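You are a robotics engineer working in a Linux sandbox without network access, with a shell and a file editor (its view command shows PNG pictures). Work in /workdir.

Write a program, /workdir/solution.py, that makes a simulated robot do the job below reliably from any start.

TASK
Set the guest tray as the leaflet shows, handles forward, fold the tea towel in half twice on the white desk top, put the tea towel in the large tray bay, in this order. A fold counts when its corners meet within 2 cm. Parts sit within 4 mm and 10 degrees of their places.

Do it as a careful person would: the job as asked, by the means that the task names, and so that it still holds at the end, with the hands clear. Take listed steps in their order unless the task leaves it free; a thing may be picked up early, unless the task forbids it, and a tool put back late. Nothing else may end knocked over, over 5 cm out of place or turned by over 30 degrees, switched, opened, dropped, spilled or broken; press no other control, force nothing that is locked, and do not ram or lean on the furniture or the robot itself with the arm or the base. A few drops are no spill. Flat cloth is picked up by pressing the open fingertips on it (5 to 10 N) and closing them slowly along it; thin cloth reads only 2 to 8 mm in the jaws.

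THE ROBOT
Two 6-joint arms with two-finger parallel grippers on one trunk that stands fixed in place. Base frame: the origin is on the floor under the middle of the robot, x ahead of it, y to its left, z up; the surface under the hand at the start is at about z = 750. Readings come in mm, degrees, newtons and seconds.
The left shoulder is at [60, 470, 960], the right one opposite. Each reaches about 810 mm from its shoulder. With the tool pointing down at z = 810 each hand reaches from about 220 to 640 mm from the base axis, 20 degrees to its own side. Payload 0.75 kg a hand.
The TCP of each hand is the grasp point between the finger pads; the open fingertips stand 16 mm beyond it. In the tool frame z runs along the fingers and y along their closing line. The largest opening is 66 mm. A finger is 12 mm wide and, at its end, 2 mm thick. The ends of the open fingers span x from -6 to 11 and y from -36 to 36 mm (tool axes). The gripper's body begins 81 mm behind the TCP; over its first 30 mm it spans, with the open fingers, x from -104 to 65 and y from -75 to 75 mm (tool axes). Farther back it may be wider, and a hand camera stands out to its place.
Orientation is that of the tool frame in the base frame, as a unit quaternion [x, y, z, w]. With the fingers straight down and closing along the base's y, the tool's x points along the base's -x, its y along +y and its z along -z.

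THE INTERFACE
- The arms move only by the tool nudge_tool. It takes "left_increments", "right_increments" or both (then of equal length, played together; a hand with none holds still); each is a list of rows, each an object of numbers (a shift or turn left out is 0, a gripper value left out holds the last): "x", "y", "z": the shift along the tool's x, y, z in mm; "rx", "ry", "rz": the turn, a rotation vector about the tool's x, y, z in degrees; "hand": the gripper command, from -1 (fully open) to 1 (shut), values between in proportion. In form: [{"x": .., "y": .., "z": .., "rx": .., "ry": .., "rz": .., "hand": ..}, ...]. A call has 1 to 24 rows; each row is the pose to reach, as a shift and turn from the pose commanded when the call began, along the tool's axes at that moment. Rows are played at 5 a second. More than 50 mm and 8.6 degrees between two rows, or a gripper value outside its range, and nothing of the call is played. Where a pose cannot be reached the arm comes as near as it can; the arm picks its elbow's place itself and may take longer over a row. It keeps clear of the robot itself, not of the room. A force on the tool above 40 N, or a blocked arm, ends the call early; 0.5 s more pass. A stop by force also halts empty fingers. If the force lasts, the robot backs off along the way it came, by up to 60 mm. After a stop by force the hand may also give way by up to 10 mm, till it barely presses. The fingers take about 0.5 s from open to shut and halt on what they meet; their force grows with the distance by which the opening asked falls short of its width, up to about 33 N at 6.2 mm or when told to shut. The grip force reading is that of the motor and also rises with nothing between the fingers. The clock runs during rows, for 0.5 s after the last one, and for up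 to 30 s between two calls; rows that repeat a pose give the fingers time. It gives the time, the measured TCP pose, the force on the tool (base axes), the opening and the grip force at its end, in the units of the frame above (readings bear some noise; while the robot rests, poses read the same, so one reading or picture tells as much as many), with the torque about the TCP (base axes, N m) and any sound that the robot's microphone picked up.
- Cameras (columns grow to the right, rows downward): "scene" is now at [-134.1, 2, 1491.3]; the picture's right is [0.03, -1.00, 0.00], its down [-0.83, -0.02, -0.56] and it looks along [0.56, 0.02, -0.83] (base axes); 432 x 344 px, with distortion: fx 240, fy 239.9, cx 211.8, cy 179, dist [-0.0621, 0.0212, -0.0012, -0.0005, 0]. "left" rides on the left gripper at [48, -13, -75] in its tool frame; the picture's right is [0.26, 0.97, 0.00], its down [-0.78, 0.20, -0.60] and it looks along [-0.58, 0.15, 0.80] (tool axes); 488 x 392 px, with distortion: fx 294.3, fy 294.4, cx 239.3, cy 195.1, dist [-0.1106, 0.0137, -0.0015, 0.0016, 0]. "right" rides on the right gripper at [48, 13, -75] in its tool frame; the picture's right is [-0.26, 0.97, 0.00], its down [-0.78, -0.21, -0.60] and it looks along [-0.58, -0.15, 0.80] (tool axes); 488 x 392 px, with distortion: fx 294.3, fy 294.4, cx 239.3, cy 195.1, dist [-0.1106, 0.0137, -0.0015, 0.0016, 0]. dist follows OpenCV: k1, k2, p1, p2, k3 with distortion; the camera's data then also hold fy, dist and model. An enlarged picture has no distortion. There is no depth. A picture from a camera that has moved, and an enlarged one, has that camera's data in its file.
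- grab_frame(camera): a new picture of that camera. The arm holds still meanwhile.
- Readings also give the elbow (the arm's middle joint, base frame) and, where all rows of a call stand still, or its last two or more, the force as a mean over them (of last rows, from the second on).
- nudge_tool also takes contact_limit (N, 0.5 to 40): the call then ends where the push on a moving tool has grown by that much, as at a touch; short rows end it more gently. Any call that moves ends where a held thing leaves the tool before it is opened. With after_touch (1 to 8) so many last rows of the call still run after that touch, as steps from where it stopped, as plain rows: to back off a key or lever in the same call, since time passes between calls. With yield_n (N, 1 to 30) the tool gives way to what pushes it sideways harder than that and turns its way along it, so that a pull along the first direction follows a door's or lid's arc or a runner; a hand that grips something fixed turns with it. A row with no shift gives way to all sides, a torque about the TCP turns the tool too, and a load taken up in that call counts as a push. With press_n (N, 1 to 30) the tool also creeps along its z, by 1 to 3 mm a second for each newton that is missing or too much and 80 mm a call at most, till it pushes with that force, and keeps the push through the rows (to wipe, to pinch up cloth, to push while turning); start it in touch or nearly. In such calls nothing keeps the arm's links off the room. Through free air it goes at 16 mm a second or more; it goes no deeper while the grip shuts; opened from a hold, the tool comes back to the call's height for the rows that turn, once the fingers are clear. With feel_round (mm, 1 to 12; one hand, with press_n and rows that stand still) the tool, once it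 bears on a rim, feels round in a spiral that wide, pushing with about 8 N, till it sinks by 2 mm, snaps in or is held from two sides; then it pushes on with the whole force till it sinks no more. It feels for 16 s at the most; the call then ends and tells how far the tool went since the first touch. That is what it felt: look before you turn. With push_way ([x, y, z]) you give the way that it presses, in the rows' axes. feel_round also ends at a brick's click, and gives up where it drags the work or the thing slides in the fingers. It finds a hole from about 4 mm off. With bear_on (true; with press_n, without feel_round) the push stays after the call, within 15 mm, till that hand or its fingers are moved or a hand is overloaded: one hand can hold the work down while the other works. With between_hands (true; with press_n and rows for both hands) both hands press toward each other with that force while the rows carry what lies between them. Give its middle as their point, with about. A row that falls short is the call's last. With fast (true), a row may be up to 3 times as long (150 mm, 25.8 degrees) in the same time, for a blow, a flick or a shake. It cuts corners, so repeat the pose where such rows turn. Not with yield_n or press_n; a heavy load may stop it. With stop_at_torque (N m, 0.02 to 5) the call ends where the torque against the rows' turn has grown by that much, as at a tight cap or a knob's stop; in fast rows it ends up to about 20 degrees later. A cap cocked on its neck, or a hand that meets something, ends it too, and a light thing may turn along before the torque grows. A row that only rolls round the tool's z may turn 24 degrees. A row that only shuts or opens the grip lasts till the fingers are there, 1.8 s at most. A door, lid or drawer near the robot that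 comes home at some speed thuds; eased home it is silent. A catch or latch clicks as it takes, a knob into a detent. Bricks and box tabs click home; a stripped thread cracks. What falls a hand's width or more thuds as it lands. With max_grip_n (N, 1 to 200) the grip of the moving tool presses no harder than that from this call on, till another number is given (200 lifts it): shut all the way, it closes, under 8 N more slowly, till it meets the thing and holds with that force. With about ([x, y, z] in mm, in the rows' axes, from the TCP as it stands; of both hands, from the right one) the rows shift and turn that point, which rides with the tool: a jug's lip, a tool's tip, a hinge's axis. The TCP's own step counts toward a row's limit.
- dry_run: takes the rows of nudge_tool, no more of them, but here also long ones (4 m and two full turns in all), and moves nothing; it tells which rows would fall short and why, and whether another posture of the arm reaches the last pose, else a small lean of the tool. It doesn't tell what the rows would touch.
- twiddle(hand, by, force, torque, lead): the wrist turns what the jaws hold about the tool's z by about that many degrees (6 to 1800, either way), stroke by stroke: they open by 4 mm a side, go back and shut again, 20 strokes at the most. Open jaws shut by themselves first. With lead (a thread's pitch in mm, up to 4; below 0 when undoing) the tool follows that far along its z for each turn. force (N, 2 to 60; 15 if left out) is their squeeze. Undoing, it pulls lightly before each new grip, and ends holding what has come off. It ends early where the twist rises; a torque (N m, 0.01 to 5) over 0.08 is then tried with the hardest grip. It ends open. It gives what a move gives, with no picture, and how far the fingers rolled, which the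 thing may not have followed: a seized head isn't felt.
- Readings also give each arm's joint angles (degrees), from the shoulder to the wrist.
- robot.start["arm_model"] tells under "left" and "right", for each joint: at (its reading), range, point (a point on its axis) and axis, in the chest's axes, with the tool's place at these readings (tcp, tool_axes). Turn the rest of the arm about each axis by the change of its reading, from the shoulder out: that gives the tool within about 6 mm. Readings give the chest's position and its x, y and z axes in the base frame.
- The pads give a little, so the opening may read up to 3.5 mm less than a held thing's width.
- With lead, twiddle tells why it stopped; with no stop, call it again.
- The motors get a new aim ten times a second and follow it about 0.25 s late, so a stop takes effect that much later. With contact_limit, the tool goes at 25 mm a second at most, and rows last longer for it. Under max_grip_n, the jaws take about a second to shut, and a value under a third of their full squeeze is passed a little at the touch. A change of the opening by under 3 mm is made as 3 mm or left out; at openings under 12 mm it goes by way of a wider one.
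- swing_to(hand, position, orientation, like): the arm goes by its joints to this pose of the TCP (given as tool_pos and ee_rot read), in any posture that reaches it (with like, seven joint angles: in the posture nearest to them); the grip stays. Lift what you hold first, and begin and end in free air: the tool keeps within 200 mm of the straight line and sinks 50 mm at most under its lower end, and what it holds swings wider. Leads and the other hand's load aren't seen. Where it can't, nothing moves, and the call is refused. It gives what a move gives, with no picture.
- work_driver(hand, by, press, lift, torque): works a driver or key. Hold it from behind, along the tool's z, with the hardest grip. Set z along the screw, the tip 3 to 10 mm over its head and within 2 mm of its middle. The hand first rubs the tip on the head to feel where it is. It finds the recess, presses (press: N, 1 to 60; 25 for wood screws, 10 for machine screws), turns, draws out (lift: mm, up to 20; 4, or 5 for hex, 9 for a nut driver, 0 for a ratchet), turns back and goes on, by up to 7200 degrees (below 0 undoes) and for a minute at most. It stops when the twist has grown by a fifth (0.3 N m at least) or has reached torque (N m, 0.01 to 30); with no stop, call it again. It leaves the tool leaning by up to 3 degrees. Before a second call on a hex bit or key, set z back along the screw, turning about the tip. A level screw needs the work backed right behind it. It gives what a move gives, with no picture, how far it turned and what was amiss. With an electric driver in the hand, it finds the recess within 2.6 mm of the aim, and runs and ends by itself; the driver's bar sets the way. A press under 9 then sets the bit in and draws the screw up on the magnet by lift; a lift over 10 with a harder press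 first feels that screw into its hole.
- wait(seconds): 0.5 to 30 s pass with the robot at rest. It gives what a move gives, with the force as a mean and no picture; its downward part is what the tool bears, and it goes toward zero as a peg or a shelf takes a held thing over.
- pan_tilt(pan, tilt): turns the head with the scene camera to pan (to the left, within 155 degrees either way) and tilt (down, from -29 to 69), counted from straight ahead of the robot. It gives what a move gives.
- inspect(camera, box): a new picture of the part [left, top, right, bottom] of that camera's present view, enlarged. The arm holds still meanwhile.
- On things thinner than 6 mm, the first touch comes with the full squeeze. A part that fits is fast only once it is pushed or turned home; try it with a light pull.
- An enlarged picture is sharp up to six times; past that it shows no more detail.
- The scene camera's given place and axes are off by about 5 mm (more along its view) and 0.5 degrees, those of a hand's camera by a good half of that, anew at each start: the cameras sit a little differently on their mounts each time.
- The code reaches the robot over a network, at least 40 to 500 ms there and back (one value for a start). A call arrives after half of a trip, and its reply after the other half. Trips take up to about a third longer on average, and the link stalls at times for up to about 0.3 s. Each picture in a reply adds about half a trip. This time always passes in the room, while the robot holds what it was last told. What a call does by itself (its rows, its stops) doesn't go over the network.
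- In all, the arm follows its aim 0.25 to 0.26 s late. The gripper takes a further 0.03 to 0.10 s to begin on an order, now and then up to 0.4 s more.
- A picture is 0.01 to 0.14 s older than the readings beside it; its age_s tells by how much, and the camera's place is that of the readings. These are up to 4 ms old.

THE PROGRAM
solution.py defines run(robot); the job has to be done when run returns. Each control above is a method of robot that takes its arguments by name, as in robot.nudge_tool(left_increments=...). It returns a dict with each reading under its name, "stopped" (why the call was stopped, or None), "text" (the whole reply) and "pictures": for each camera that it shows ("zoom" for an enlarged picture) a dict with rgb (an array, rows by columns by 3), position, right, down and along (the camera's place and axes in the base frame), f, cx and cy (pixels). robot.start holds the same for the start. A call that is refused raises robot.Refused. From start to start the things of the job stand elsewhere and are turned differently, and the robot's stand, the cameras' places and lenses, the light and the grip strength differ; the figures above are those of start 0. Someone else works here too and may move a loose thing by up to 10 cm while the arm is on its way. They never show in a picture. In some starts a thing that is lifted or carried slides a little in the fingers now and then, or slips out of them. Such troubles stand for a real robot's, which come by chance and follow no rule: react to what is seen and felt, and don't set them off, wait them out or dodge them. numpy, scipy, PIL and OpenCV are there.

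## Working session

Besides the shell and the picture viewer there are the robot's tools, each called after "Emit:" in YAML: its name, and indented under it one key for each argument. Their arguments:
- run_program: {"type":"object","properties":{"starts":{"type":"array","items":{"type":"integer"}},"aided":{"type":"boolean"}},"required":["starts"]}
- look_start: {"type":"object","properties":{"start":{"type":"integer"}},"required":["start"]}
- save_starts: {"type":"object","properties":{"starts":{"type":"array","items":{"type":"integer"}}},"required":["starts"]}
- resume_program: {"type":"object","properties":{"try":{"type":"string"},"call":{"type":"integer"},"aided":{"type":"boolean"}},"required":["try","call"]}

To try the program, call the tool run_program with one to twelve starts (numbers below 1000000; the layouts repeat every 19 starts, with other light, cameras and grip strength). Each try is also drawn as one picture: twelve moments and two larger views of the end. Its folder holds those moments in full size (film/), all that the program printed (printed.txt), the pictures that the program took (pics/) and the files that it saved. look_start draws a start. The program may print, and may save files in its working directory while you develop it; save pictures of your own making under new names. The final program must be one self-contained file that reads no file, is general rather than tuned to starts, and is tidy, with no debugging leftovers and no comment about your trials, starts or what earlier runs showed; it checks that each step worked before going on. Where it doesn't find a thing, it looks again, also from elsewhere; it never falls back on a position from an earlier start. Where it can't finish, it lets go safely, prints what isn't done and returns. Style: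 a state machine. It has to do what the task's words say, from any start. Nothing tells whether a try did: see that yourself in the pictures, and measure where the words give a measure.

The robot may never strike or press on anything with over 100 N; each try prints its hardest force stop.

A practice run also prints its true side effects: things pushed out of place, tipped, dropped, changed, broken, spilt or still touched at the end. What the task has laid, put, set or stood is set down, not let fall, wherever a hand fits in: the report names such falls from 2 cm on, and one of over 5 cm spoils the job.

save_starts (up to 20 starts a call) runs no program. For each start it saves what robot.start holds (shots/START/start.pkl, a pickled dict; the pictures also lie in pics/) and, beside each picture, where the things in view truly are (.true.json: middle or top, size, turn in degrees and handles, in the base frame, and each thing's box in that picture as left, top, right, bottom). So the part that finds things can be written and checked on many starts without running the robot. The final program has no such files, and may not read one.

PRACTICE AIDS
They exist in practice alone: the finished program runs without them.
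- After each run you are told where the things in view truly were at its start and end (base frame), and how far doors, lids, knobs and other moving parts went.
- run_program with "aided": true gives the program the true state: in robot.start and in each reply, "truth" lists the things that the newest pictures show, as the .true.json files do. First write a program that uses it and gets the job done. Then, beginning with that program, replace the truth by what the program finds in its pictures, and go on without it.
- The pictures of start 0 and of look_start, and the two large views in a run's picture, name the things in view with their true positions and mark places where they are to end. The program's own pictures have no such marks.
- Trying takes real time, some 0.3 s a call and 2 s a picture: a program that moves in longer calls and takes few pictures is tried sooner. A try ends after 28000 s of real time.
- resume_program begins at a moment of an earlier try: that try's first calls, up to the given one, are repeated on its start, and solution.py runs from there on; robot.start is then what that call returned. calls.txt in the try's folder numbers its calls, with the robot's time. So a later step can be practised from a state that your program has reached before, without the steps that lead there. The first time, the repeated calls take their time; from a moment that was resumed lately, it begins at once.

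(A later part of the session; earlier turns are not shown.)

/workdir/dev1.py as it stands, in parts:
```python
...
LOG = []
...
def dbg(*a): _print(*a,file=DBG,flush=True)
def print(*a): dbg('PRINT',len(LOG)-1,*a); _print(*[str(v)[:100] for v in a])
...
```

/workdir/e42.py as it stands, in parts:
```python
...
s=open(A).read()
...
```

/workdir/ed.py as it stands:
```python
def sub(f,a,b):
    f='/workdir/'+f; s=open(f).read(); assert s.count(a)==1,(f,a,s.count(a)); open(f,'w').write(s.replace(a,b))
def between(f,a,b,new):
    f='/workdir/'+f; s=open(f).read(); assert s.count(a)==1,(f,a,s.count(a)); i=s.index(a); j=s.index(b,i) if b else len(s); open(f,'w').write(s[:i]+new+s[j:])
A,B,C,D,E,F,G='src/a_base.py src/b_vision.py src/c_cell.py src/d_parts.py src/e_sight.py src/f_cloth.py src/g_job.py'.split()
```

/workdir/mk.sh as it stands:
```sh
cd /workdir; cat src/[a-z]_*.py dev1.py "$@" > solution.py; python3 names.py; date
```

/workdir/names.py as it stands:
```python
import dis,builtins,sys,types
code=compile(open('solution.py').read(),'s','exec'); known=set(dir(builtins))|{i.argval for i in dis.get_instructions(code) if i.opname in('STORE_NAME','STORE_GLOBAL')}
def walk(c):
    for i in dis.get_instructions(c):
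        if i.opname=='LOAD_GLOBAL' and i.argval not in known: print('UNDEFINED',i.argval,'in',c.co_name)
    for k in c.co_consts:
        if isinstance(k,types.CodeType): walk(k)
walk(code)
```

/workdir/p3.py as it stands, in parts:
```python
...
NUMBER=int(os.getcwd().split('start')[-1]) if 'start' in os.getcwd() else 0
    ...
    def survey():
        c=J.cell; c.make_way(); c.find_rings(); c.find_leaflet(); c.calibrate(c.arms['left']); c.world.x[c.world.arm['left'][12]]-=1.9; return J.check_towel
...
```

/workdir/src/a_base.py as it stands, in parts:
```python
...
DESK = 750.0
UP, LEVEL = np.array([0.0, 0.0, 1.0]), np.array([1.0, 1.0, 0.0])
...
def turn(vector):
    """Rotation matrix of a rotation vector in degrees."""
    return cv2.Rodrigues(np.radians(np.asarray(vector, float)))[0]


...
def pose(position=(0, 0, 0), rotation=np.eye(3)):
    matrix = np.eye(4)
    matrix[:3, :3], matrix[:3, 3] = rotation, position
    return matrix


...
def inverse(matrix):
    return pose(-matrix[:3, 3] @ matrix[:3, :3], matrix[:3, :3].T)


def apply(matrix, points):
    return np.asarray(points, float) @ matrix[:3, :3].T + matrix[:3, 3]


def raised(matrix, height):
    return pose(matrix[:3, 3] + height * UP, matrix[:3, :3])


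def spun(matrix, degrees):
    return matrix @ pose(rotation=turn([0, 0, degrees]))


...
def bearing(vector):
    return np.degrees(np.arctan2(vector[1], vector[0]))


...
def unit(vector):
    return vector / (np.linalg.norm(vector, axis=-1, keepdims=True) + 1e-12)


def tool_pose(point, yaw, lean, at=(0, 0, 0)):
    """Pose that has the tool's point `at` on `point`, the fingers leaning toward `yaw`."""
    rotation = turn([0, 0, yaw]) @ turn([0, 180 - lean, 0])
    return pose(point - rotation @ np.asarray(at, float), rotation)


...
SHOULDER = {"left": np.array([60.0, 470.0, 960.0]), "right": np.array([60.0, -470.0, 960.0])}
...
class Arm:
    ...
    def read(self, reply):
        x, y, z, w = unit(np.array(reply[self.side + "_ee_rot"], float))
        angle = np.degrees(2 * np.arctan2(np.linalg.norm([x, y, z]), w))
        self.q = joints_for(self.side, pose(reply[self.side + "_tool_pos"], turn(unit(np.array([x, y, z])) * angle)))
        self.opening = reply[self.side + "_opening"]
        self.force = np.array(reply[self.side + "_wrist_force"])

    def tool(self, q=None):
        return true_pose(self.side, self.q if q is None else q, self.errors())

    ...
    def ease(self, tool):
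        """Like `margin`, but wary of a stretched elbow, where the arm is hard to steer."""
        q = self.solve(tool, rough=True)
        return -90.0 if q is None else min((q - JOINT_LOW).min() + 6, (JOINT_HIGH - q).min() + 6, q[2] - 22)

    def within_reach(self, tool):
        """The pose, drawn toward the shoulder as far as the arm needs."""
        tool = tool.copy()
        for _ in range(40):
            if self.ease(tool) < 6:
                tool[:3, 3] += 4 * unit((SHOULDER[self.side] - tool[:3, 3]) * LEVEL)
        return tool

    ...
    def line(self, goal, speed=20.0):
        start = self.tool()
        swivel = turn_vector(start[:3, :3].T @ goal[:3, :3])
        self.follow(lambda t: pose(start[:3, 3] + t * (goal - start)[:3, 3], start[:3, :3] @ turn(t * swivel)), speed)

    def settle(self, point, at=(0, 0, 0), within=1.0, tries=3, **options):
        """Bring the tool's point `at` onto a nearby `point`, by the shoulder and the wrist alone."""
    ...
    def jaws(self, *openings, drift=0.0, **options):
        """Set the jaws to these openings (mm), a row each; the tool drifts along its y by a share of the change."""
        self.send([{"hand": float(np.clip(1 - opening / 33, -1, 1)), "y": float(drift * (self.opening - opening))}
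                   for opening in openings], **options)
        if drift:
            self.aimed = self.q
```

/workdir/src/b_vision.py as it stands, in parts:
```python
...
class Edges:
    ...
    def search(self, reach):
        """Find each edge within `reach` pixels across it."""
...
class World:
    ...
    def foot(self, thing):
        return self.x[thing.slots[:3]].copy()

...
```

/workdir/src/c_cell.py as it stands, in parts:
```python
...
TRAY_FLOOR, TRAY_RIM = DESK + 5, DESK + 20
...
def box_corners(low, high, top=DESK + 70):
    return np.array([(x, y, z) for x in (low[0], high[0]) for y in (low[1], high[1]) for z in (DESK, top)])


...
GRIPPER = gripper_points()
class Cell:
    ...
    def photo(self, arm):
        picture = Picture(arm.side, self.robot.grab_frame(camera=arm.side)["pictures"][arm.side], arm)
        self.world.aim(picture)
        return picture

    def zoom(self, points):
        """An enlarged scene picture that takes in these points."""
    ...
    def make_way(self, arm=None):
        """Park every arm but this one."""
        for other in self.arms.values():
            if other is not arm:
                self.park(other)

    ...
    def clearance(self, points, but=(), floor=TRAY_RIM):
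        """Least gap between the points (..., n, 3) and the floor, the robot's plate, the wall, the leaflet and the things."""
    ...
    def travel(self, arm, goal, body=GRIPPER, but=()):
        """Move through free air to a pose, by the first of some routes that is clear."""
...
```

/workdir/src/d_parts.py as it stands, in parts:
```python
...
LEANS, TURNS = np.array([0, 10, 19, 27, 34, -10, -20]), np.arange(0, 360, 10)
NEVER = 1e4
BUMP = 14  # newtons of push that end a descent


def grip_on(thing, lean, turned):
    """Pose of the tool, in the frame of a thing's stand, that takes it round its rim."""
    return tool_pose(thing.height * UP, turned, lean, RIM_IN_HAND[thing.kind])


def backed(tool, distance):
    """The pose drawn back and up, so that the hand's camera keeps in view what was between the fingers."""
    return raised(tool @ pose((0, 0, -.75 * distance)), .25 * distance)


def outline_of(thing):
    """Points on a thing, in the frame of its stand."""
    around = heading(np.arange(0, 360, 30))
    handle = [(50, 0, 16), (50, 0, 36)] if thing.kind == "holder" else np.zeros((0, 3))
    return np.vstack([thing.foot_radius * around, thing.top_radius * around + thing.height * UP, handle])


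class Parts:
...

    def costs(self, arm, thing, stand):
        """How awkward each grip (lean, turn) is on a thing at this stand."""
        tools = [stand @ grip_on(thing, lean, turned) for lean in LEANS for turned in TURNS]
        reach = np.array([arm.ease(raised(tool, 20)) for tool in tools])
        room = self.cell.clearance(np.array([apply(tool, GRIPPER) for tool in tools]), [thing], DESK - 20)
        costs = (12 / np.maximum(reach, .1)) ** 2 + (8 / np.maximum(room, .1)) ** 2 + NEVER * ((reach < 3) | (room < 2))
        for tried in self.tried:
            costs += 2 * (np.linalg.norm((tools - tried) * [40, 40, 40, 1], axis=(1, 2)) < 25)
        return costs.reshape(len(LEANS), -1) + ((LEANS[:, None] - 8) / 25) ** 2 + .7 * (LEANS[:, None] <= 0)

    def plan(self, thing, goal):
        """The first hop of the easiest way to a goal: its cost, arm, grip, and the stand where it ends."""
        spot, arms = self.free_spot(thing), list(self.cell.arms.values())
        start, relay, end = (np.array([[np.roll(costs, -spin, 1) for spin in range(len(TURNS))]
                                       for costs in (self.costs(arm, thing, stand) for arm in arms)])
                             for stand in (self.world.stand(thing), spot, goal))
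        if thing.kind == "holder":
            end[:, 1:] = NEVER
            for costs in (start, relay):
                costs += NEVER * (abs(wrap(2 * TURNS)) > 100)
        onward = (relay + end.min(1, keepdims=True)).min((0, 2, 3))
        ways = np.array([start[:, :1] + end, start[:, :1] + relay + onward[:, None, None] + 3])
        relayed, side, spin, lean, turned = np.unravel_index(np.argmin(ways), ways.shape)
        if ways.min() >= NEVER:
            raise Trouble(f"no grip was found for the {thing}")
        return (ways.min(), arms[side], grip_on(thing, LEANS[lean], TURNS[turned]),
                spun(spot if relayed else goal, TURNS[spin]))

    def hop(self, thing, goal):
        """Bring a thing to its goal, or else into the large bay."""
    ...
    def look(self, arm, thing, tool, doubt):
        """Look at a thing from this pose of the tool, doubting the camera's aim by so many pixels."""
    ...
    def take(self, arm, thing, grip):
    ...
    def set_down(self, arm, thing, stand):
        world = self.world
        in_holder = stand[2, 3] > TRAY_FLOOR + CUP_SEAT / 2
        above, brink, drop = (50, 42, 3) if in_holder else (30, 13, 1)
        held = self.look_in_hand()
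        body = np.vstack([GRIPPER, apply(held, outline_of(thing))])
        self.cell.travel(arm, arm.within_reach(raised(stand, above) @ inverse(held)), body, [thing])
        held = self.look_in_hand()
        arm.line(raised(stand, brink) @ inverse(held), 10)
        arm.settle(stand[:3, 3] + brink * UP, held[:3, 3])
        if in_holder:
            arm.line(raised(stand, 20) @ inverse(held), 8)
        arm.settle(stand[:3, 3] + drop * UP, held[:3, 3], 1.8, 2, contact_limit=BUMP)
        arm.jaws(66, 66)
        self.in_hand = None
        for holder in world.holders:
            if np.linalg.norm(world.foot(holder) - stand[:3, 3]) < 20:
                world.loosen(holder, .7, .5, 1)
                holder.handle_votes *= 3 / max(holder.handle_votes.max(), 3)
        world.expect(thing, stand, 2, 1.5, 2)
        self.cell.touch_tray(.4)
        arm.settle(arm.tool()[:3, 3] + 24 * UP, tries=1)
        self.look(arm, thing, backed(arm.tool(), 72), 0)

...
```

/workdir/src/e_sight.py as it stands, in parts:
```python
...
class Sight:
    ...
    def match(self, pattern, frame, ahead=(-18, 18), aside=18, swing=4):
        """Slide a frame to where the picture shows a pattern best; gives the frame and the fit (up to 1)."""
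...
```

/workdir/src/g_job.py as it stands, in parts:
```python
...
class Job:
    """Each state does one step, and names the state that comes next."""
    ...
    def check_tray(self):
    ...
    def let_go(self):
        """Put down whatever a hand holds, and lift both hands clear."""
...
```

```bash
cd /workdir && cat > an53.py <<'E'
import glob,re,numpy as np,pickle,sys
np.set_printoptions(linewidth=200,suppress=True,precision=1)
rows=[]
for d in sorted(sum((glob.glob(f'/workdir/runs/{r}*/log.pkl') for r in sys.argv[1:]),[])):
    L=pickle.load(open(d,'rb')); T=open(d.replace('log.pkl','dbg.txt')).read().split('\n')
    def truth(i,name):
        for t in L[i][2].get('truth') or []:
            if t['name']==name: return t
    plan=None
    for k,l in enumerate(T):
        if l.startswith(' plan'): plan=l; hand=[]; sett=[]
        if l.startswith('  in hand'): hand.append(l); sett=[]
        if l.startswith('    settle'): sett.append(l) if plan else None
        m=re.match(r'    jaws (\d+) 66',l)
        if m and plan and len(hand)>=2 and 'holder' in plan:
            i=int(m[1]); col=plan.split()[1]; to=np.array(re.search(r'to \[(.*)\]',plan)[1].split(),float); hand_=hand; hand=[]
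            if to[0]<430: continue
            tray=next(t for j in range(i,-1,-1) for t in L[j][2].get('truth') or [] if t['name']=='guest tray')
            a=np.radians(tray['yaw']+90); R=np.array([[np.cos(a),-np.sin(a)],[np.sin(a),np.cos(a)]])
            ring=np.array(tray['centre'][:2])+R@[115.5,{'red':103.5,'yellow':34.5,'green':-34.5,'blue':-103.5}[col]]
            def off(j):
                t=truth(j,col+' cup holder')
                if not t: return None
                h=np.radians(t['yaw']-90); c=np.array(t['centre'][:2])-10.5*np.array([np.cos(h),np.sin(h)])
                return np.r_[c-ring,t['centre'][2]-775,t['tilt']]
            rows.append((d.split('/')[3],col,re.search(r'(left|right) lean (\S+) turn (\S+)',plan).groups(),[off(j) for j in range(i-5,i+1)],off(i+3),sett))
for r in rows:
    if r[4] is not None and r[4][3]>3: print(r[0],r[1],r[2],*r[3][-4:],'->',r[4]); print('        ',[s[11:] for s in r[5]])
for col in 'red yellow green blue'.split():
  for side in('left','right'):
    X=np.array([r[3][-2] for r in rows if r[1]==col and r[2][0]==side and r[3][-2] is not None])
    if len(X): print(col,side,len(X),X.mean(0),X.std(0),'bad',sum(r[4][3]>3 for r in rows if r[1]==col and r[2][0]==side and r[4] is not None))
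E
python3 an53.py 038 043 044
```

```text
038_start468 yellow ('left', '19', '130') [-0.6 -0.7 12.   0. ] [ 0.4 -1.7  5.   5. ] [-0.6 -0.7  2.   9. ] [-0.6 -0.7  2.   9. ] -> [-0.6 -0.7  2.   9. ]
         ['122 [-0.1  0.4  0.2] F [ 2.  -1.3 -1.4]', '124 [ 0.4 -0.1 -2.5] F [-3.8  4.3  3.9]', '126 [-0.4  0.5  2.2] F [ 4.1 -2.4 -0.3]']
038_start469 yellow ('left', '19', '130') [-0.1  0.  13.   1. ] [ 0.9 -1.   6.   1. ] [-0.1 -0.8  3.   7. ] [-0.1 -0.8  2.   8. ] -> [-0.1 -0.8  2.   8. ]
         ['125 [ 0.  -0.2 -0.1] F [-3.2  3.9 -0.5]', '127 [-0.3  0.  -1.4] F [-2.1  0.8  2.9]', '129 [1.  0.1 5.4] F [ 0.4 -1.  -1.5]']
038_start470 red ('left', '10', '130') [-1.5 -1.8 13.   0. ] [ 0.5 -2.8 13.   0. ] [ 0.5 -1.8  3.   9. ] [ 0.5 -1.6  2.  10. ] -> [ 0.5 -1.6  2.  10. ]
         ['75 [-0.2  0.7  0.1] F [ 1.1  0.1 -0.8]', '76 [ 0.8 -0.6 -2.6] F [-3.2  3.2  0.7]', '78 [-1.   0.8  2.5] F [ 2.5 -2.9 -0.3]']
038_start472 yellow ('left', '10', '130') [ 0.   0.5 13.   1. ] [-0.  -0.3  6.   2. ] [-1.  0.  4.  6.] [-1.  1.  2.  9.] -> [-1.  1.  2.  9.]
         ['122 [-0.9 -0.1  0.3] F [ 1.  -1.1 -0.4]', '124 [-0.   0.9 -2.2] F [-3.9  4.8  1.3]', '126 [-0.6  1.3  4.4] F [ 4.4 -3.7 -1.4]']
038_start473 yellow ('left', '19', '130') [-1.2 -0.1 13.   1. ] [ 0.8 -1.1  7.   1. ] [-0.1  0.1  4.   4. ] [-1.1  1.1  2.   8. ] -> [-1.1  1.1  2.   8. ]
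         ['126 [-0.4  0.   0.2] F [-0.9  0.5 -1.4]', '128 [-0.7 -0.7 -3.2] F [-5.   5.1  2.1]', '130 [ 0.8 -0.6  5.8] F [ 2.8 -1.  -1.1]']
038_start474 red ('left', '10', '130') [-0.2 -2.5 12.   0. ] [ 0.8 -1.5 13.   1. ] [ 1.8 -2.5  3.   9. ] [ 1.8 -1.5  2.  10. ] -> [ 1.8 -1.5  2.  10. ]
         ['80 [-0.3  0.   0.1] F [-2.4  1.7  0.5]', '81 [-0.7 -0.5 -2.4] F [-6.1  3.4  1.5]', '83 [-0.7  0.5  0.7] F [-0.2 -0.1 -0.5]']
038_start481 red ('left', '10', '130') [-1.  -0.5 11.   0. ] [ 0.  -1.5  5.   3. ] [-0.  -1.1  3.   7. ] [-0.  -1.1  2.   9. ] -> [-0.  -1.1  2.   9. ]
         ['83 [ 0.8 -0.5  1.7] F [-2.   2.3 -1.1]', '85 [ 0.7  0.3 -1.5] F [-3.4  4.4  3.1]', '87 [-0.1  0.   3.2] F [ 0.5  0.  -0.7]']
043_start570 yellow ('left', '10', '130') [-2.   0.5 13.   0. ] [ 0.  -1.5 13.   1. ] [-0.  -1.3  3.   8. ] [-1.  -0.3  2.  10. ] -> [-1.  -0.3  2.  10. ]
         ['124 [-0.3  0.7 -0.5] F [ 1.8 -1.5 -0.1]', '125 [ 0.6 -0.  -3.2] F [-5.4  4.8  2. ]', '127 [ 0.  -0.   2.4] F [ 1.5  0.  -1. ]']
043_start572 red ('left', '10', '140') [ 0.7 -1.  11.   0. ] [ 1.7 -3.   7.   1. ] [ 1.7 -1.   5.   4. ] [-0.3 -1.   2.   9. ] -> [-0.3 -1.   2.   9. ]
         ['74 [ 0.1 -0.3  1.2] F [ 1.2 -0.1 -1.4]', '76 [-0.7 -0.6 -4.1] F [-3.4  3.6  4.2]', '78 [ 0.4 -0.2  7.5] F [ 0.8 -0.8 -1.5]']
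043_start572 yellow ('left', '19', '130') [-0.7 -2.  12.   0. ] [ 0.3 -3.   6.   1. ] [-0.7 -2.   3.   8. ] [-0.7 -2.   2.   9. ] -> [-0.7 -2.   2.   9. ]
         ['140 [0.5 0.8 0.6] F [ 1.7  0.  -0.6]', '142 [ 0.  -0.3 -1.5] F [-6.4  4.8  3.1]', '144 [-0.8  1.1  1.3] F [ 2.4 -2.1 -0.5]']
043_start572 green ('right', '19', '-130') [-1.1 -0.2 12.   0. ] [-0.1  0.8  6.   2. ] [-0.1  1.6  6.   1. ] [-2.1  0.6  2.   8. ] -> [-2.1  0.6  2.   8. ]
         ['186 [0.6 0.  0.4] F [-3.7 -2.7 -0.9]', '188 [-1.5 -2.2 -5.2] F [2.5 4.4 4.6]', '190 [0.4 0.4 6.1] F [ 3.6  3.1 -1.9]']
043_start578 yellow ('left', '19', '130') [-0.1 -0.9 13.   0. ] [ 0.9 -1.9  5.   3. ] [-0.1 -1.9  3.   6. ] [-0.1 -0.9  2.   9. ] -> [-0.1 -0.9  2.   9. ]
         ['125 [0.1 0.4 0.3] F [ 4.2 -3.  -0.7]', '127 [ 0.4  0.5 -2.7] F [-1.2  1.1  2.4]', '129 [ 0.9 -0.4  3.1] F [-1.2  0.6 -0.8]']
043_start582 green ('right', '27', '-140') [ 0.6  0.3 15.   0. ] [-0.4  0.3 14.   0. ] [0.6 1.3 3.  1. ] [-0.4  1.3  1.   4. ] -> [-0.4  1.3  1.   4. ]
         ['146 [-0.3  0.3 -1.4] F [-1.1 -1.2 -0.3]', '147 [-0.8 -0.7 -2.7] F [-2.3 -0.3  0.4]', '149 [-0.7 -0.3  1.5] F [ 2.   2.9 -1.7]']
043_start584 yellow ('left', '10', '130') [-0.3 -2.9 14.   0. ] [-0.3 -0.9 11.   1. ] [ 0.7 -1.9  2.   1. ] [-0.3 -1.9  1.   4. ] -> [-0.3 -1.9  1.   4. ]
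         ['122 [ 0.4 -0.7  1.2] F [-3.8  3.8 -0.6]', '123 [-0.6 -0.  -1.5] F [ 2.2 -2.6  3.8]', '125 [ 0.1  0.3 -2.1] F [ 0.1 -1.4 -0.4]']
043_start586 yellow ('left', '10', '130') [ 0.   0.5 13.   0. ] [ 1.  -0.3  4.   7. ] [ 1.  -0.3  4.  10. ] [ 1.  -1.3  3.  13. ] -> [ 1.  -1.3  3.  13. ]
         ['128 [-0.2  0.4 -0.5] F [ 0.1  0.5 -0.8]', '130 [-0.5  0.2 -3.3] F [-6.3  5.4  1.4]', '132 [-0.1 -0.2  2.7] F [ 5.5 -4.6 -0.2]']
043_start587 yellow ('left', '10', '130') [-0.2  0.9 13.   1. ] [ 2.9 -1.9  6.   5. ] [ 0.9 -0.9  4.   7. ] [-0.1  0.1  2.  10. ] -> [-0.1  0.1  2.  10. ]
         ['122 [-0.1 -0.3 -0.1] F [-3.1  3.  -0.9]', '124 [-0.4  0.4 -3.7] F [-4.6  3.8  0.4]', '126 [ 0.8 -0.4  1.9] F [ 1.2 -1.6 -0.9]']
044_start12 red ('left', '10', '140') [-1.8  1.3 13.   1. ] [-0.8 -0.7 14.   0. ] [-0.8 -0.2  3.   8. ] [-0.8 -0.2  2.   9. ] -> [-0.8 -0.2  2.   9. ]
         ['76 [ 0.2  1.3 -1.7] F [-2.4  1.8  0.1]', '77 [-0.4  0.1  0. ] F [ 0.2 -0.7  0.8]', '79 [-0.  -0.1  0.1] F [ 0.9 -1.1 -1.1]']
044_start12 yellow ('left', '19', '130') [ 0.4 -0.7 29.   0. ] [-0.6 -0.7 12.   0. ] [-0.6 -0.7  5.   4. ] [-1.6 -0.7  2.   8. ] -> [-1.6 -0.7  2.   8. ]
         ['141 [ 0.7  0.2 -0.2] F [ 0.2  1.2 -0.7]', '142 [-0.1  0.5 -3.2] F [ 1.5 -0.1 -0.3]', '144 [ 1.5 -1.5  4. ] F [-0.7  0.8 -0.9]']
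044_start471 yellow ('left', '19', '130') [-1.4 -0.3 10.   1. ] [-0.4 -0.3 11.   0. ] [-0.4 -0.1  2.   9. ] [-0.4 -0.1  2.   9. ] -> [-0.4 -0.1  2.   9. ]
         ['122 [0.5 0.3 1. ] F [ 0.9 -0.9 -0.7]', '123 [-0.8  1.2 -0.5] F [ 4.5 -4.2  1.1]', '125 [-0.4  0.7 -1.8] F [ 5.1 -3.7 -0.8]']
044_start471 green ('right', '19', '-130') [ 1.4  1.7 15.   0. ] [-0.6  0.7 14.   0. ] [0.4 1.7 3.  1. ] [-0.6  0.5  1.   4. ] -> [-0.6  0.5  1.   4. ]
         ['163 [ 0.5  0.7 -1.8] F [-0.5 -0.8 -0.3]', '164 [-0.8 -0.9 -2.3] F [0.6 1.3 0.6]', '166 [1.  0.8 6. ] F [ 6.4  5.6 -1.5]']
044_start576 red ('left', '10', '130') [ 1.  -1.7 13.   0. ] [-0.  -0.7 12.   0. ] [ 0.  -0.5  2.   8. ] [-1.  -0.5  2.   8. ] -> [-1.  -0.5  2.   8. ]
         ['76 [-0.1  0.5  1.1] F [ 2.2 -2.4 -1.5]', '77 [ 0.7 -0.4 -1.6] F [-1.6  1.7  0.3]', '79 [-0.2  0.3 -0.2] F [ 1.4 -1.1 -0.2]']
044_start576 yellow ('right', '19', '-130') [ 0.   0.5 10.   1. ] [ 1.   1.5 12.   0. ] [-0.   0.3  3.   9. ] [-0.   0.3  2.   9. ] -> [-0.   0.3  2.   9. ]
         ['143 [-0.4 -0.8  0.5] F [ 1.8  2.1 -1.7]', '144 [ 0.3 -0.7 -1.3] F [-2.4 -3.4 -0.7]', '146 [-0.8 -0.9 -0.6] F [ 0.7  1.  -0.8]']
044_start576 yellow ('right', '19', '-130') [-1.   0.7  9.   1. ] [-0.   1.7 12.   0. ] [0.  0.5 3.  8. ] [-1.   0.5  2.   9. ] -> [-1.   0.5  2.   9. ]
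         ['163 [-0.  -0.6  0. ] F [ 3.   2.7 -1.4]', '164 [ 0.6 -0.5 -2. ] F [ 1.9  3.3 -0.2]', '166 [-0.4 -0.2 -0.8] F [ 0.4 -0.7 -1. ]']
044_start576 blue ('right', '10', '-130') [ 0.  -2.5 13.   0. ] [ 0.   0.5 13.   0. ] [-0.   0.3  3.   7. ] [-1.   0.3  2.   8. ] -> [-1.   0.3  2.   8. ]
         ['227 [ 0.  -0.5 -0. ] F [-0.6  0.2 -0.9]', '228 [-0.5 -0.7 -1.9] F [-0.4  1.1  0. ]', '230 [-0.2 -0.5  0.3] F [ 3.2  2.1 -0.9]']
044_start576 green ('right', '10', '-130') [-0.  -1.3 12.   0. ] [-0.  -0.3 12.   0. ] [1.  0.7 3.  1. ] [-0.   0.7  1.   4. ] -> [-0.   0.7  1.   4. ]
         ['378 [0.2 0.2 0.5] F [ 1.6  1.4 -0.4]', '379 [-0.6 -0.9 -2.1] F [0.9 0.2 0.4]', '381 [-0.5 -0.3 -0.4] F [-0.4 -1.  -0.3]']
red left 36 [ 0.  -0.6  2.3  2.2] [1.  0.9 1.3 2.7] bad 6
yellow left 37 [-0.3 -0.8  2.2  2.7] [0.7 0.9 1.3 3.2] bad 12
yellow right 5 [-0.4  1.1  2.2  4. ] [0.5 0.8 1.5 3.8] bad 2
green left 1 [-0.1 -1.1  1.   1. ] [0. 0. 0. 0.] bad 0
green right 30 [-0.5  0.4  1.9  0.9] [1.  1.  1.6 1.4] bad 4
blue right 30 [-0.8  0.2  1.8  0.9] [0.9 0.9 1.2 1.5] bad 1
```

```bash
cd /workdir && cat >> an53.py <<'E'
print('radial / sideways at the brink, good and bad')
for side,sg in(('left',-1),('right',1)):
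    u=np.array([.76,.65*sg]); v=np.array([-u[1],u[0]])
    for bad in(0,1):
        B=[];A=[]
        for r in rows:
            if r[2][0]!=side or r[4] is None or (r[4][3]>3)!=bad: continue
            hi=[o for o in r[3] if o is not None and 9<o[2]<17]
            if hi: B.append([hi[-1][:2]@u,hi[-1][:2]@v,hi[-1][3]]); A.append([r[4][:2]@u,r[4][:2]@v])
        B=np.array(B);A=np.array(A); print(side,bad,len(B),B.mean(0),B.std(0),'end',A.mean(0),A.std(0),A.min(0),A.max(0)); print('   ',np.sort(B[:,0]))
E
python3 an53.py 038 043 044 | tail -9
```

```text
    [-2.2 -1.7 -1.7 -1.7 -1.5 -1.5 -1.4 -1.2 -1.1 -1.1 -1.1 -0.8 -0.8 -0.8 -0.8 -0.7 -0.6 -0.6 -0.4 -0.4 -0.4 -0.3 -0.3 -0.1 -0.1 -0.  -0.   0.2  0.2  0.2  0.4  0.5  0.6  0.6  0.6  1.   1.   1.   1.1
  1.2  1.2  1.2  1.2  1.3  1.5  1.5  1.5  1.5  1.6  1.6  1.9  2.   2.   2.4  2.4  2.6]
left 1 18 [ 0.3 -0.7  0.4] [0.8 0.7 0.5] end [ 0.2 -0.7] [1.  0.6] [-1.6 -1.9] [2.4 0.1]
    [-0.8 -0.7 -0.4 -0.3 -0.3 -0.2 -0.1 -0.1 -0.  -0.   0.4  0.4  0.6  0.8  1.   1.2  1.6  2.2]
right 0 58 [-0.5  0.6  0.5] [1.  0.9 0.7] end [-0.5  0.5] [0.9 0.7] [-2.3 -0.8] [1.6 2.1]
    [-2.5 -2.3 -2.3 -2.3 -2.1 -2.1 -2.1 -1.8 -1.7 -1.6 -1.5 -1.5 -1.5 -1.4 -1.3 -1.1 -0.9 -0.9 -0.9 -0.9 -0.8 -0.8 -0.7 -0.7 -0.7 -0.7 -0.6 -0.6 -0.6 -0.4 -0.4 -0.4 -0.3 -0.2 -0.1 -0.   0.1  0.1  0.1
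  0.1  0.1  0.2  0.2  0.2  0.3  0.3  0.4  0.5  0.5  0.6  0.6  0.9  0.9  1.   1.   1.1  1.1  1.3]
right 1 7 [0.3 0.5 0. ] [0.8 0.4 0. ] end [-0.2  0.9] [0.6 0.5] [-1.2  0.2] [0.6 1.8]
    [-1.  -0.2 -0.1 -0.   0.3  1.1  1.7]
```

```bash
cd /workdir && python3 - <<'E'
import glob,re,numpy as np
np.set_printoptions(linewidth=200,suppress=True,precision=1)
G={}
for d in sorted(glob.glob('runs/038*/dbg.txt')+glob.glob('runs/04[34]*/dbg.txt')):
    plan=None; placed=False; hand=None
    for l in open(d):
        if l.startswith(' plan'): plan=l; placed=False; hand=None
        if l.startswith('  in hand'): placed=True; hand=l
        m=re.match(r'  look (\w+) holder est-true \[(.*?)\] handle (\S+) tilt true (\d+) est \[(.*?)\]',l)
        if m and placed and plan:
            to=np.array(re.search(r'to \[(.*)\]',plan)[1].split(),float); placed=False
            if to[0]<430: continue
            side=re.search('left|right',plan)[0]; r=np.array(m[5].split(),float); e=np.array(m[2].split(),float); h=np.array(re.search(r'est-true \[(.*?)\]',hand)[1].split(),float)
            G.setdefault((side,int(m[4])>3),[]).append(h-e)
            if int(m[4])>3: print(d[5:17],m[1],side,'tilt',m[4],'raised side at bearing %.0f'%np.degrees(np.arctan2(r[0],-r[1])),'est',r,'in-hand err',h,'after',e)
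for k,v in G.items(): print(k,len(v),np.mean(v,0),np.std(v,0))
E
```

```text
038_start468 yellow left tilt 9 raised side at bearing -49 est [-6.5 -5.6] in-hand err [4.9 1.3 0.6] after [ 5.9 -0.7  9.6]
038_start469 yellow left tilt 8 raised side at bearing -45 est [-6.2 -6.3] in-hand err [ 5.5 -1.   0.7] after [ 6.2 -3.8  9.3]
038_start470 red left tilt 10 raised side at bearing -39 est [-6.  -7.3] in-hand err [4.7 5.2 0.8] after [ 6.9  2.2 10.2]
038_start472 yellow left tilt 9 raised side at bearing -60 est [-7.3 -4.2] in-hand err [6.3 4.2 0.4] after [6.8 1.2 8.3]
038_start473 yellow left tilt 8 raised side at bearing -40 est [-4.7 -5.6] in-hand err [ 4.2  2.7 -0.1] after [5.5 1.5 8.6]
038_start474 red left tilt 10 raised side at bearing -41 est [-6.  -6.9] in-hand err [4.4 8.2 0.5] after [ 5.9  6.4 10.4]
038_start481 red left tilt 9 raised side at bearing -58 est [-7.  -4.4] in-hand err [ 8.2 -3.4  0.5] after [ 8.7 -5.9  9. ]
043_start570 yellow left tilt 10 raised side at bearing -67 est [-2.1 -0.9] in-hand err [3.9 4.1 0.3] after [2.9 4.7 9.9]
043_start572 red left tilt 9 raised side at bearing -52 est [-4.3 -3.3] in-hand err [2.7 6.  1.1] after [3.1 4.7 9.7]
043_start572 yellow left tilt 9 raised side at bearing -59 est [-7.6 -4.5] in-hand err [3.8 5.6 0.4] after [4.2 3.  9.1]
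043_start572 green right tilt 8 raised side at bearing 31 est [ 4.1 -6.7] in-hand err [2.6 4.4 0.6] after [5.6 5.7 8.7]
043_start578 yellow left tilt 9 raised side at bearing -60 est [-7.  -4.1] in-hand err [2.7 8.1 1. ] after [2.6 4.9 9. ]
043_start582 green right tilt 4 raised side at bearing 37 est [ 2.1 -2.8] in-hand err [7.5 4.3 0.6] after [8.1 5.2 3.8]
043_start584 yellow left tilt 4 raised side at bearing -42 est [-1.9 -2.1] in-hand err [3.2 6.  0.9] after [3.7 5.3 3.3]
043_start586 yellow left tilt 13 raised side at bearing -51 est [-5.1 -4.2] in-hand err [ 6.3 -3.9  0.9] after [ 5.5 -4.  13.4]
043_start587 yellow left tilt 10 raised side at bearing -46 est [-6.6 -6.4] in-hand err [1.1 8.9 1.2] after [ 2.4  6.4 10.8]
044_start12/ red left tilt 9 raised side at bearing -40 est [-5. -6.] in-hand err [2.2 5.2 1. ] after [2.7 3.8 9.2]
044_start12/ yellow left tilt 8 raised side at bearing -36 est [-4.5 -6.3] in-hand err [1.4 5.2 0.3] after [3.  3.2 8.8]
044_start471 yellow left tilt 9 raised side at bearing -55 est [-7.3 -5.1] in-hand err [0.8 2.7 0.9] after [ 2.5 -0.5  9. ]
044_start471 green right tilt 4 raised side at bearing 37 est [ 2.  -2.7] in-hand err [0.1 1.4 1. ] after [2.  2.4 4.2]
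044_start576 red left tilt 8 raised side at bearing -37 est [-4.9 -6.6] in-hand err [6.7 1.4 1. ] after [ 9.3 -0.4  8.7]
044_start576 yellow right tilt 9 raised side at bearing 49 est [ 7.1 -6.1] in-hand err [ 6.6 -0.1  1. ] after [8.4 3.  9.9]
044_start576 yellow right tilt 9 raised side at bearing 53 est [ 7.2 -5.4] in-hand err [ 6.6 -0.8  0.9] after [9.1 2.7 9.4]
044_start576 blue right tilt 8 raised side at bearing 33 est [ 4.1 -6.4] in-hand err [ 6.3 -0.5  2. ] after [8.9 1.  8.8]
044_start576 green right tilt 4 raised side at bearing 34 est [ 1.8 -2.7] in-hand err [ 5.9 -0.3  0.7] after [ 6.9 -0.   4. ]
('left', False) 56 [ 0.   0.5 -0.5] [0.7 0.5 1.7]
('left', True) 18 [-0.8  1.9 -8.5] [0.9 1.1 1.8]
('right', False) 58 [-0.  -0.6  0.1] [0.5 0.6 1.3]
('right', True) 7 [-1.9 -1.7 -6. ] [0.8 1.1 2.5]
```

```bash
cd /workdir && cp -r src src_v2 && python3 - <<'E'
from ed import *
sub(D,'''def backed(tool, distance):''','''def tipped(thing, degrees):
    """A thing's stand, tipped over the edge of its foot toward +x."""
    edge = pose((thing.foot_radius, 0, 0))
    return edge @ pose(rotation=turn([0, degrees, 0])) @ inverse(edge)


def backed(tool, distance):''')
between(D,'''    def costs(self, arm, thing, stand):''','''    def plan(self, thing, goal):''','''    def strain(self, arm, thing, tools):
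        """How awkward these poses of the tool at a thing are, for the joints and for room."""
        reach = np.array([arm.ease(raised(tool, 20)) for tool in tools])
        room = self.cell.clearance(np.array([apply(tool, GRIPPER) for tool in tools]), [thing], GRIPPER_FLOOR)
        costs = (12 / np.maximum(reach, .1)) ** 2 + (8 / np.maximum(room, .1)) ** 2 + NEVER * ((reach < 3) | (room < 2))
        for tried in self.tried:
            costs += 2 * (np.linalg.norm((tools - tried) * [40, 40, 40, 1], axis=(1, 2)) < 25)
        return costs

    def costs(self, arm, thing, stand):
        """How awkward each grip (lean, turn) is on a thing at this stand."""
        costs = self.strain(arm, thing, [stand @ grip_on(thing, lean, turned) for lean in LEANS for turned in TURNS])
        return costs.reshape(len(LEANS), -1) + ((LEANS[:, None] - 8) / 25) ** 2 + .7 * (LEANS[:, None] <= 0)

''')
sub(D,'''BUMP = 14  # newtons of push that end a descent
''','''BUMP = 14  # newtons of push that end a descent
GRIPPER_FLOOR = np.where(GRIPPER[:, 2] > -30, DESK - 20, TRAY_RIM)
''')
sub(D,'''        above, brink, drop = (50, 42, 3) if in_holder else (30, 13, 1)
''','''        above, brink, drop, inward = (50, 42, 3, 0) if in_holder else (30, 13, 1, 1.3)
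        stand = pose(inward * unit(SHOULDER[arm.side] - stand[:3, 3]) * LEVEL) @ stand  # the hand strays outward as it sinks
''')
E
cat > p7.py <<'E'
def tip_over(J,thing,spot,target):
    P,W,c=J.parts,J.world,J.cell; best=[]
    for arm in c.arms.values():
        for lam in (34,42,50,58):
            for turned,sg in((0,1),(180,-1)):
                grip=grip_on(thing,sg*lam,turned); spins=TURNS if thing.kind=='cup' else np.array([-45,-30,30,45,135,150,180,210,225])
                a=P.strain(arm,thing,[spun(W.stand(thing),s)@grip for s in spins])+(0 if thing.kind=='cup' else .5*(spins>90))
                ends=[spun(spot,target+d)@tipped(thing,t) for d in(0,-20,20,-45,45,90,-90) for t in (76,66)]
                b=P.strain(arm,thing,[e@grip for e in ends])+np.repeat([0,1,1,3,3,8,8],2)+np.tile([0,.5],7)
                best.append((a.min()+b.min(),arm,spun(np.eye(4),spins[a.argmin()]),grip,ends[b.argmin()],lam*sg))
    cost,arm,spin,grip,end,lam=min(best,key=lambda e:e[0]); dbg('TIP',thing,'cost',cost,arm.side,lam,end[:3,3],bearing(end[:3,2]))
    if cost>60: return False
    c.make_way(arm); P.look(arm,thing,backed(W.stand(thing)@spin@grip,110),20); P.take(arm,thing,spin@grip); P.in_hand=None; held=inverse(grip)
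    arm.line(arm.within_reach(raised(arm.tool(),30)),10)
    c.travel(arm,arm.within_reach(raised(end,60)@grip),np.vstack([GRIPPER,apply(held,outline_of(thing))]),[thing])
    arm.line(raised(end,16)@grip,10); arm.settle(end[:3,3]+3*UP,held[:3,3],1.8,2,contact_limit=BUMP); arm.jaws(66,66,66); arm.line(arm.within_reach(raised(arm.tool(),60)),12)
    thing.found=False; c.photo(arm); dbg('LAID',len(LOG)-1,thing.kind,thing.colour,*end[:3,3],bearing(end[:3,2])); return True
def prelude(J,count):
    W,c=J.world,J.cell; J.survey(); J.check_tray(); rng=np.random.default_rng(NUMBER); tray=c.tray()
    spots=[tray@pose(p) for p in((-171,80,0),(-171,-80,0),(-45,rng.uniform(-60,60),0),(-120,235,-3),(-30,-10,0))][:4]
    things=[min(g,key=lambda t:np.linalg.norm(W.foot(t)-[430,-250,750])+rng.uniform(0,120)) for g in (W.holders[:2],W.holders[2:],W.cups[:2],W.cups[2:])]
    order=rng.permutation(4); laid=[]
    for k,spot in list(zip(order,spots))[:count]:
        try:
            if spot[1,3]>150 and W.foot(things[k])[1]<-100: J.parts.hop(things[k],tray@pose((-171,0,0)))
            if tip_over(J,things[k],spot,rng.uniform(0,360)): laid.append(spot[:3,3])
        except Trouble as e: dbg('PRELUDE',e); J.let_go()
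    c.make_way(); return laid
def main(robot):
    J=Job(robot); laid=prelude(J,4); c=J.cell; W=J.world; beside=c.tray()[1,3]-130; shots=[]
    for low,high in [((180,beside-40),(640,beside+320)),((180,beside+240),(800,660))]+[(p-90,p+90) for p in laid]:
        pic=c.zoom(box_corners(low,high)); shots.append((len(LOG)-1,pic.camera,low,high))
    for p in laid:
        arm=c.arms['left' if p[1]>0 else 'right']; c.make_way(arm)
        c.travel(arm,arm.within_reach(tool_pose(p+25*UP,bearing(p-SHOULDER[arm.side]),10,(-10,0,110)))); pic=c.photo(arm); shots.append((len(LOG)-1,pic.camera,pic.q,pic.opening))
    c.make_way(); pickle.dump((shots,W.x,W.covariance,[(t.found,t.handle_votes) for t in W.things],c.leaflet),open('shots.pkl','wb'))
E
sh mk.sh p3.py p5.py p7.py; cat mock.py | head -60; cat smoke.py
```

```text
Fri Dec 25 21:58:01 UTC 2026
import sys,os,pickle,runpy,numpy as np,traceback
from scipy.spatial.transform import Rotation as Ro
LOGF=os.environ.get('LOGF','/workdir/runs/011_start20/log.pkl'); LOG=pickle.load(open(LOGF,'rb'))
class Refused(Exception): pass
class Mock:
    Refused=Refused
    def __init__(s):
        s.start=LOG[0][2]; s.state={k:v for k,v in s.start.items() if k!='pictures'}; s.n=0
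    def nudge_tool(s,**k):
        s.n+=1
        for side in('left','right'):
            rows=k.get(side+'_increments')
            if not rows: continue
            assert len(rows)<=24
            p,R=np.array(s.state[side+'_tool_pos']),Ro.from_quat(s.state[side+'_ee_rot']); lp,lr=np.zeros(3),Ro.identity(); m=3 if k.get('fast') else 1
            for r in rows:
                d=np.array([r.get(a,0) for a in 'xyz']); q=Ro.from_rotvec(np.radians([r.get(a,0) for a in('rx','ry','rz')]))
                if np.linalg.norm(d-lp)>50*m or np.degrees((lr.inv()*q).magnitude())>8.6*m: raise Refused(f'row too far {d-lp} {np.degrees((lr.inv()*q).as_rotvec())}')
                lp,lr=d,q; s.state['clock']+=.2
                if 'hand' in r: s.state[side+'_opening']=max(3.1,33*(1-r['hand']))
            s.state[side+'_tool_pos']=(p+R.apply(lp)).tolist(); s.state[side+'_ee_rot']=(R*lr).as_quat().tolist()
        s.state['clock']+=.7
        return dict(s.state,stopped=None,pictures={})
    def inspect(s,**k): return [r for n,_,r in LOG if n=='inspect'][-1]
    def grab_frame(s,camera): return dict(pictures={camera:s.start['pictures'][camera]})
    def wait(s,seconds): return dict(s.state,stopped=None,pictures={})
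for n in sys.argv[1:]:
    d=f'/tmp/mock/start{n}'; os.makedirs(d,exist_ok=True); os.chdir(d); os.environ['MOCK']='1'; m=Mock()
    try: runpy.run_path('/workdir/solution.py')['run'](m); print(n,'ok',m.n,round(m.state['clock']))
    except Exception: print(n,traceback.format_exc(limit=-3))
import sys,replay as R
d=sys.argv[1]; G,C=R.replay(d,int(sys.argv[2]) if len(sys.argv)>2 else 10000,'/workdir/solution.py'); print('replayed to',G['AT'],'of',len(G['FULL']))
```

```bash
cd /workdir && ls && cat mk.sh && wc -l src/*.py && cat p7.py
```

```text
an1.py
an10.py
an11.py
an12.py
an13.py
an14.py
an2.py
an20.py
an21.py
an22.py
an23.py
an24.py
an3.py
an30.py
an31.py
an32.py
an33.py
an34.py
an35.py
an36.py
an37.py
an38.py
an39.py
an4.py
an40.py
an41.py
an42.py
an5.py
an50.py
an51.py
an52.py
an53.py
an6.py
an7.py
an8.py
an9.py
cl.py
cl2.py
cl3.py
cl4.py
cl5.py
cl6.py
cmp.py
cmp2.py
cmp3.py
cmp4.py
dev0.py
dev1.py
dump1.py
e1.py
e10.py
e11.py
e12.py
e13.py
e14.py
e15.py
e2.py
e3.py
e4.py
e40.py
e41.py
e42.py
e43.py
e44.py
e45.py
e5.py
e6.py
e7.py
e8.py
e9.py
ed.py
hand.py
kin.py
last.sh
mk.sh
mock.py
mont.py
names.py
off1.py
off10.py
off11.py
off12.py
off13.py
off14.py
off2.py
off3.py
off4.py
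off5.py
off6.py
off7.py
off8.py
off9.py
offplan.py
offs.py
p1.py
p2.py
p3.py
p4.py
p5.py
p6.py
p7.py
pics
plan.py
replay.py
runs
sheet.py
shots
show.sh
smoke.py
smoke2.py
smoke3.py
solution.py
src
src_v1
src_v2
start0
sv.py
sv10.py
sv2.py
sv3.py
sv4.py
sv5.py
sv6.py
sv7.py
sv8.py
sv9.py
t1.py
tile.py
tv.py
tv2.py
tv3.py
tv4.py
v
vis0.py
vis1.py
cd /workdir; cat src/[a-z]_*.py dev1.py "$@" > solution.py; python3 names.py; date
  292 src/a_base.py
  433 src/b_vision.py
  233 src/c_cell.py
  201 src/d_parts.py
  132 src/e_sight.py
  296 src/f_cloth.py
  166 src/g_job.py
 1753 total
def tip_over(J,thing,spot,target):
    P,W,c=J.parts,J.world,J.cell; best=[]
    for arm in c.arms.values():
        for lam in (34,42,50,58):
            for turned,sg in((0,1),(180,-1)):
                grip=grip_on(thing,sg*lam,turned); spins=TURNS if thing.kind=='cup' else np.array([-45,-30,30,45,135,150,180,210,225])
                a=P.strain(arm,thing,[spun(W.stand(thing),s)@grip for s in spins])+(0 if thing.kind=='cup' else .5*(spins>90))
                ends=[spun(spot,target+d)@tipped(thing,t) for d in(0,-20,20,-45,45,90,-90) for t in (76,66)]
                b=P.strain(arm,thing,[e@grip for e in ends])+np.repeat([0,1,1,3,3,8,8],2)+np.tile([0,.5],7)
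                best.append((a.min()+b.min(),arm,spun(np.eye(4),spins[a.argmin()]),grip,ends[b.argmin()],lam*sg))
    cost,arm,spin,grip,end,lam=min(best,key=lambda e:e[0]); dbg('TIP',thing,'cost',cost,arm.side,lam,end[:3,3],bearing(end[:3,2]))
    if cost>60: return False
    c.make_way(arm); P.look(arm,thing,backed(W.stand(thing)@spin@grip,110),20); P.take(arm,thing,spin@grip); P.in_hand=None; held=inverse(grip)
    arm.line(arm.within_reach(raised(arm.tool(),30)),10)
    c.travel(arm,arm.within_reach(raised(end,60)@grip),np.vstack([GRIPPER,apply(held,outline_of(thing))]),[thing])
    arm.line(raised(end,16)@grip,10); arm.settle(end[:3,3]+3*UP,held[:3,3],1.8,2,contact_limit=BUMP); arm.jaws(66,66,66); arm.line(arm.within_reach(raised(arm.tool(),60)),12)
    thing.found=False; c.photo(arm); dbg('LAID',len(LOG)-1,thing.kind,thing.colour,*end[:3,3],bearing(end[:3,2])); return True
def prelude(J,count):
    W,c=J.world,J.cell; J.survey(); J.check_tray(); rng=np.random.default_rng(NUMBER); tray=c.tray()
    spots=[tray@pose(p) for p in((-171,80,0),(-171,-80,0),(-45,rng.uniform(-60,60),0),(-120,235,-3),(-30,-10,0))][:4]
    things=[min(g,key=lambda t:np.linalg.norm(W.foot(t)-[430,-250,750])+rng.uniform(0,120)) for g in (W.holders[:2],W.holders[2:],W.cups[:2],W.cups[2:])]
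    order=rng.permutation(4); laid=[]
    for k,spot in list(zip(order,spots))[:count]:
        try:
            if spot[1,3]>150 and W.foot(things[k])[1]<-100: J.parts.hop(things[k],tray@pose((-171,0,0)))
            if tip_over(J,things[k],spot,rng.uniform(0,360)): laid.append(spot[:3,3])
        except Trouble as e: dbg('PRELUDE',e); J.let_go()
    c.make_way(); return laid
def main(robot):
    J=Job(robot); laid=prelude(J,4); c=J.cell; W=J.world; beside=c.tray()[1,3]-130; shots=[]
    for low,high in [((180,beside-40),(640,beside+320)),((180,beside+240),(800,660))]+[(p-90,p+90) for p in laid]:
        pic=c.zoom(box_corners(low,high)); shots.append((len(LOG)-1,pic.camera,low,high))
    for p in laid:
        arm=c.arms['left' if p[1]>0 else 'right']; c.make_way(arm)
        c.travel(arm,arm.within_reach(tool_pose(p+25*UP,bearing(p-SHOULDER[arm.side]),10,(-10,0,110)))); pic=c.photo(arm); shots.append((len(LOG)-1,pic.camera,pic.q,pic.opening))
    c.make_way(); pickle.dump((shots,W.x,W.covariance,[(t.found,t.handle_votes) for t in W.things],c.leaflet),open('shots.pkl','wb'))
```

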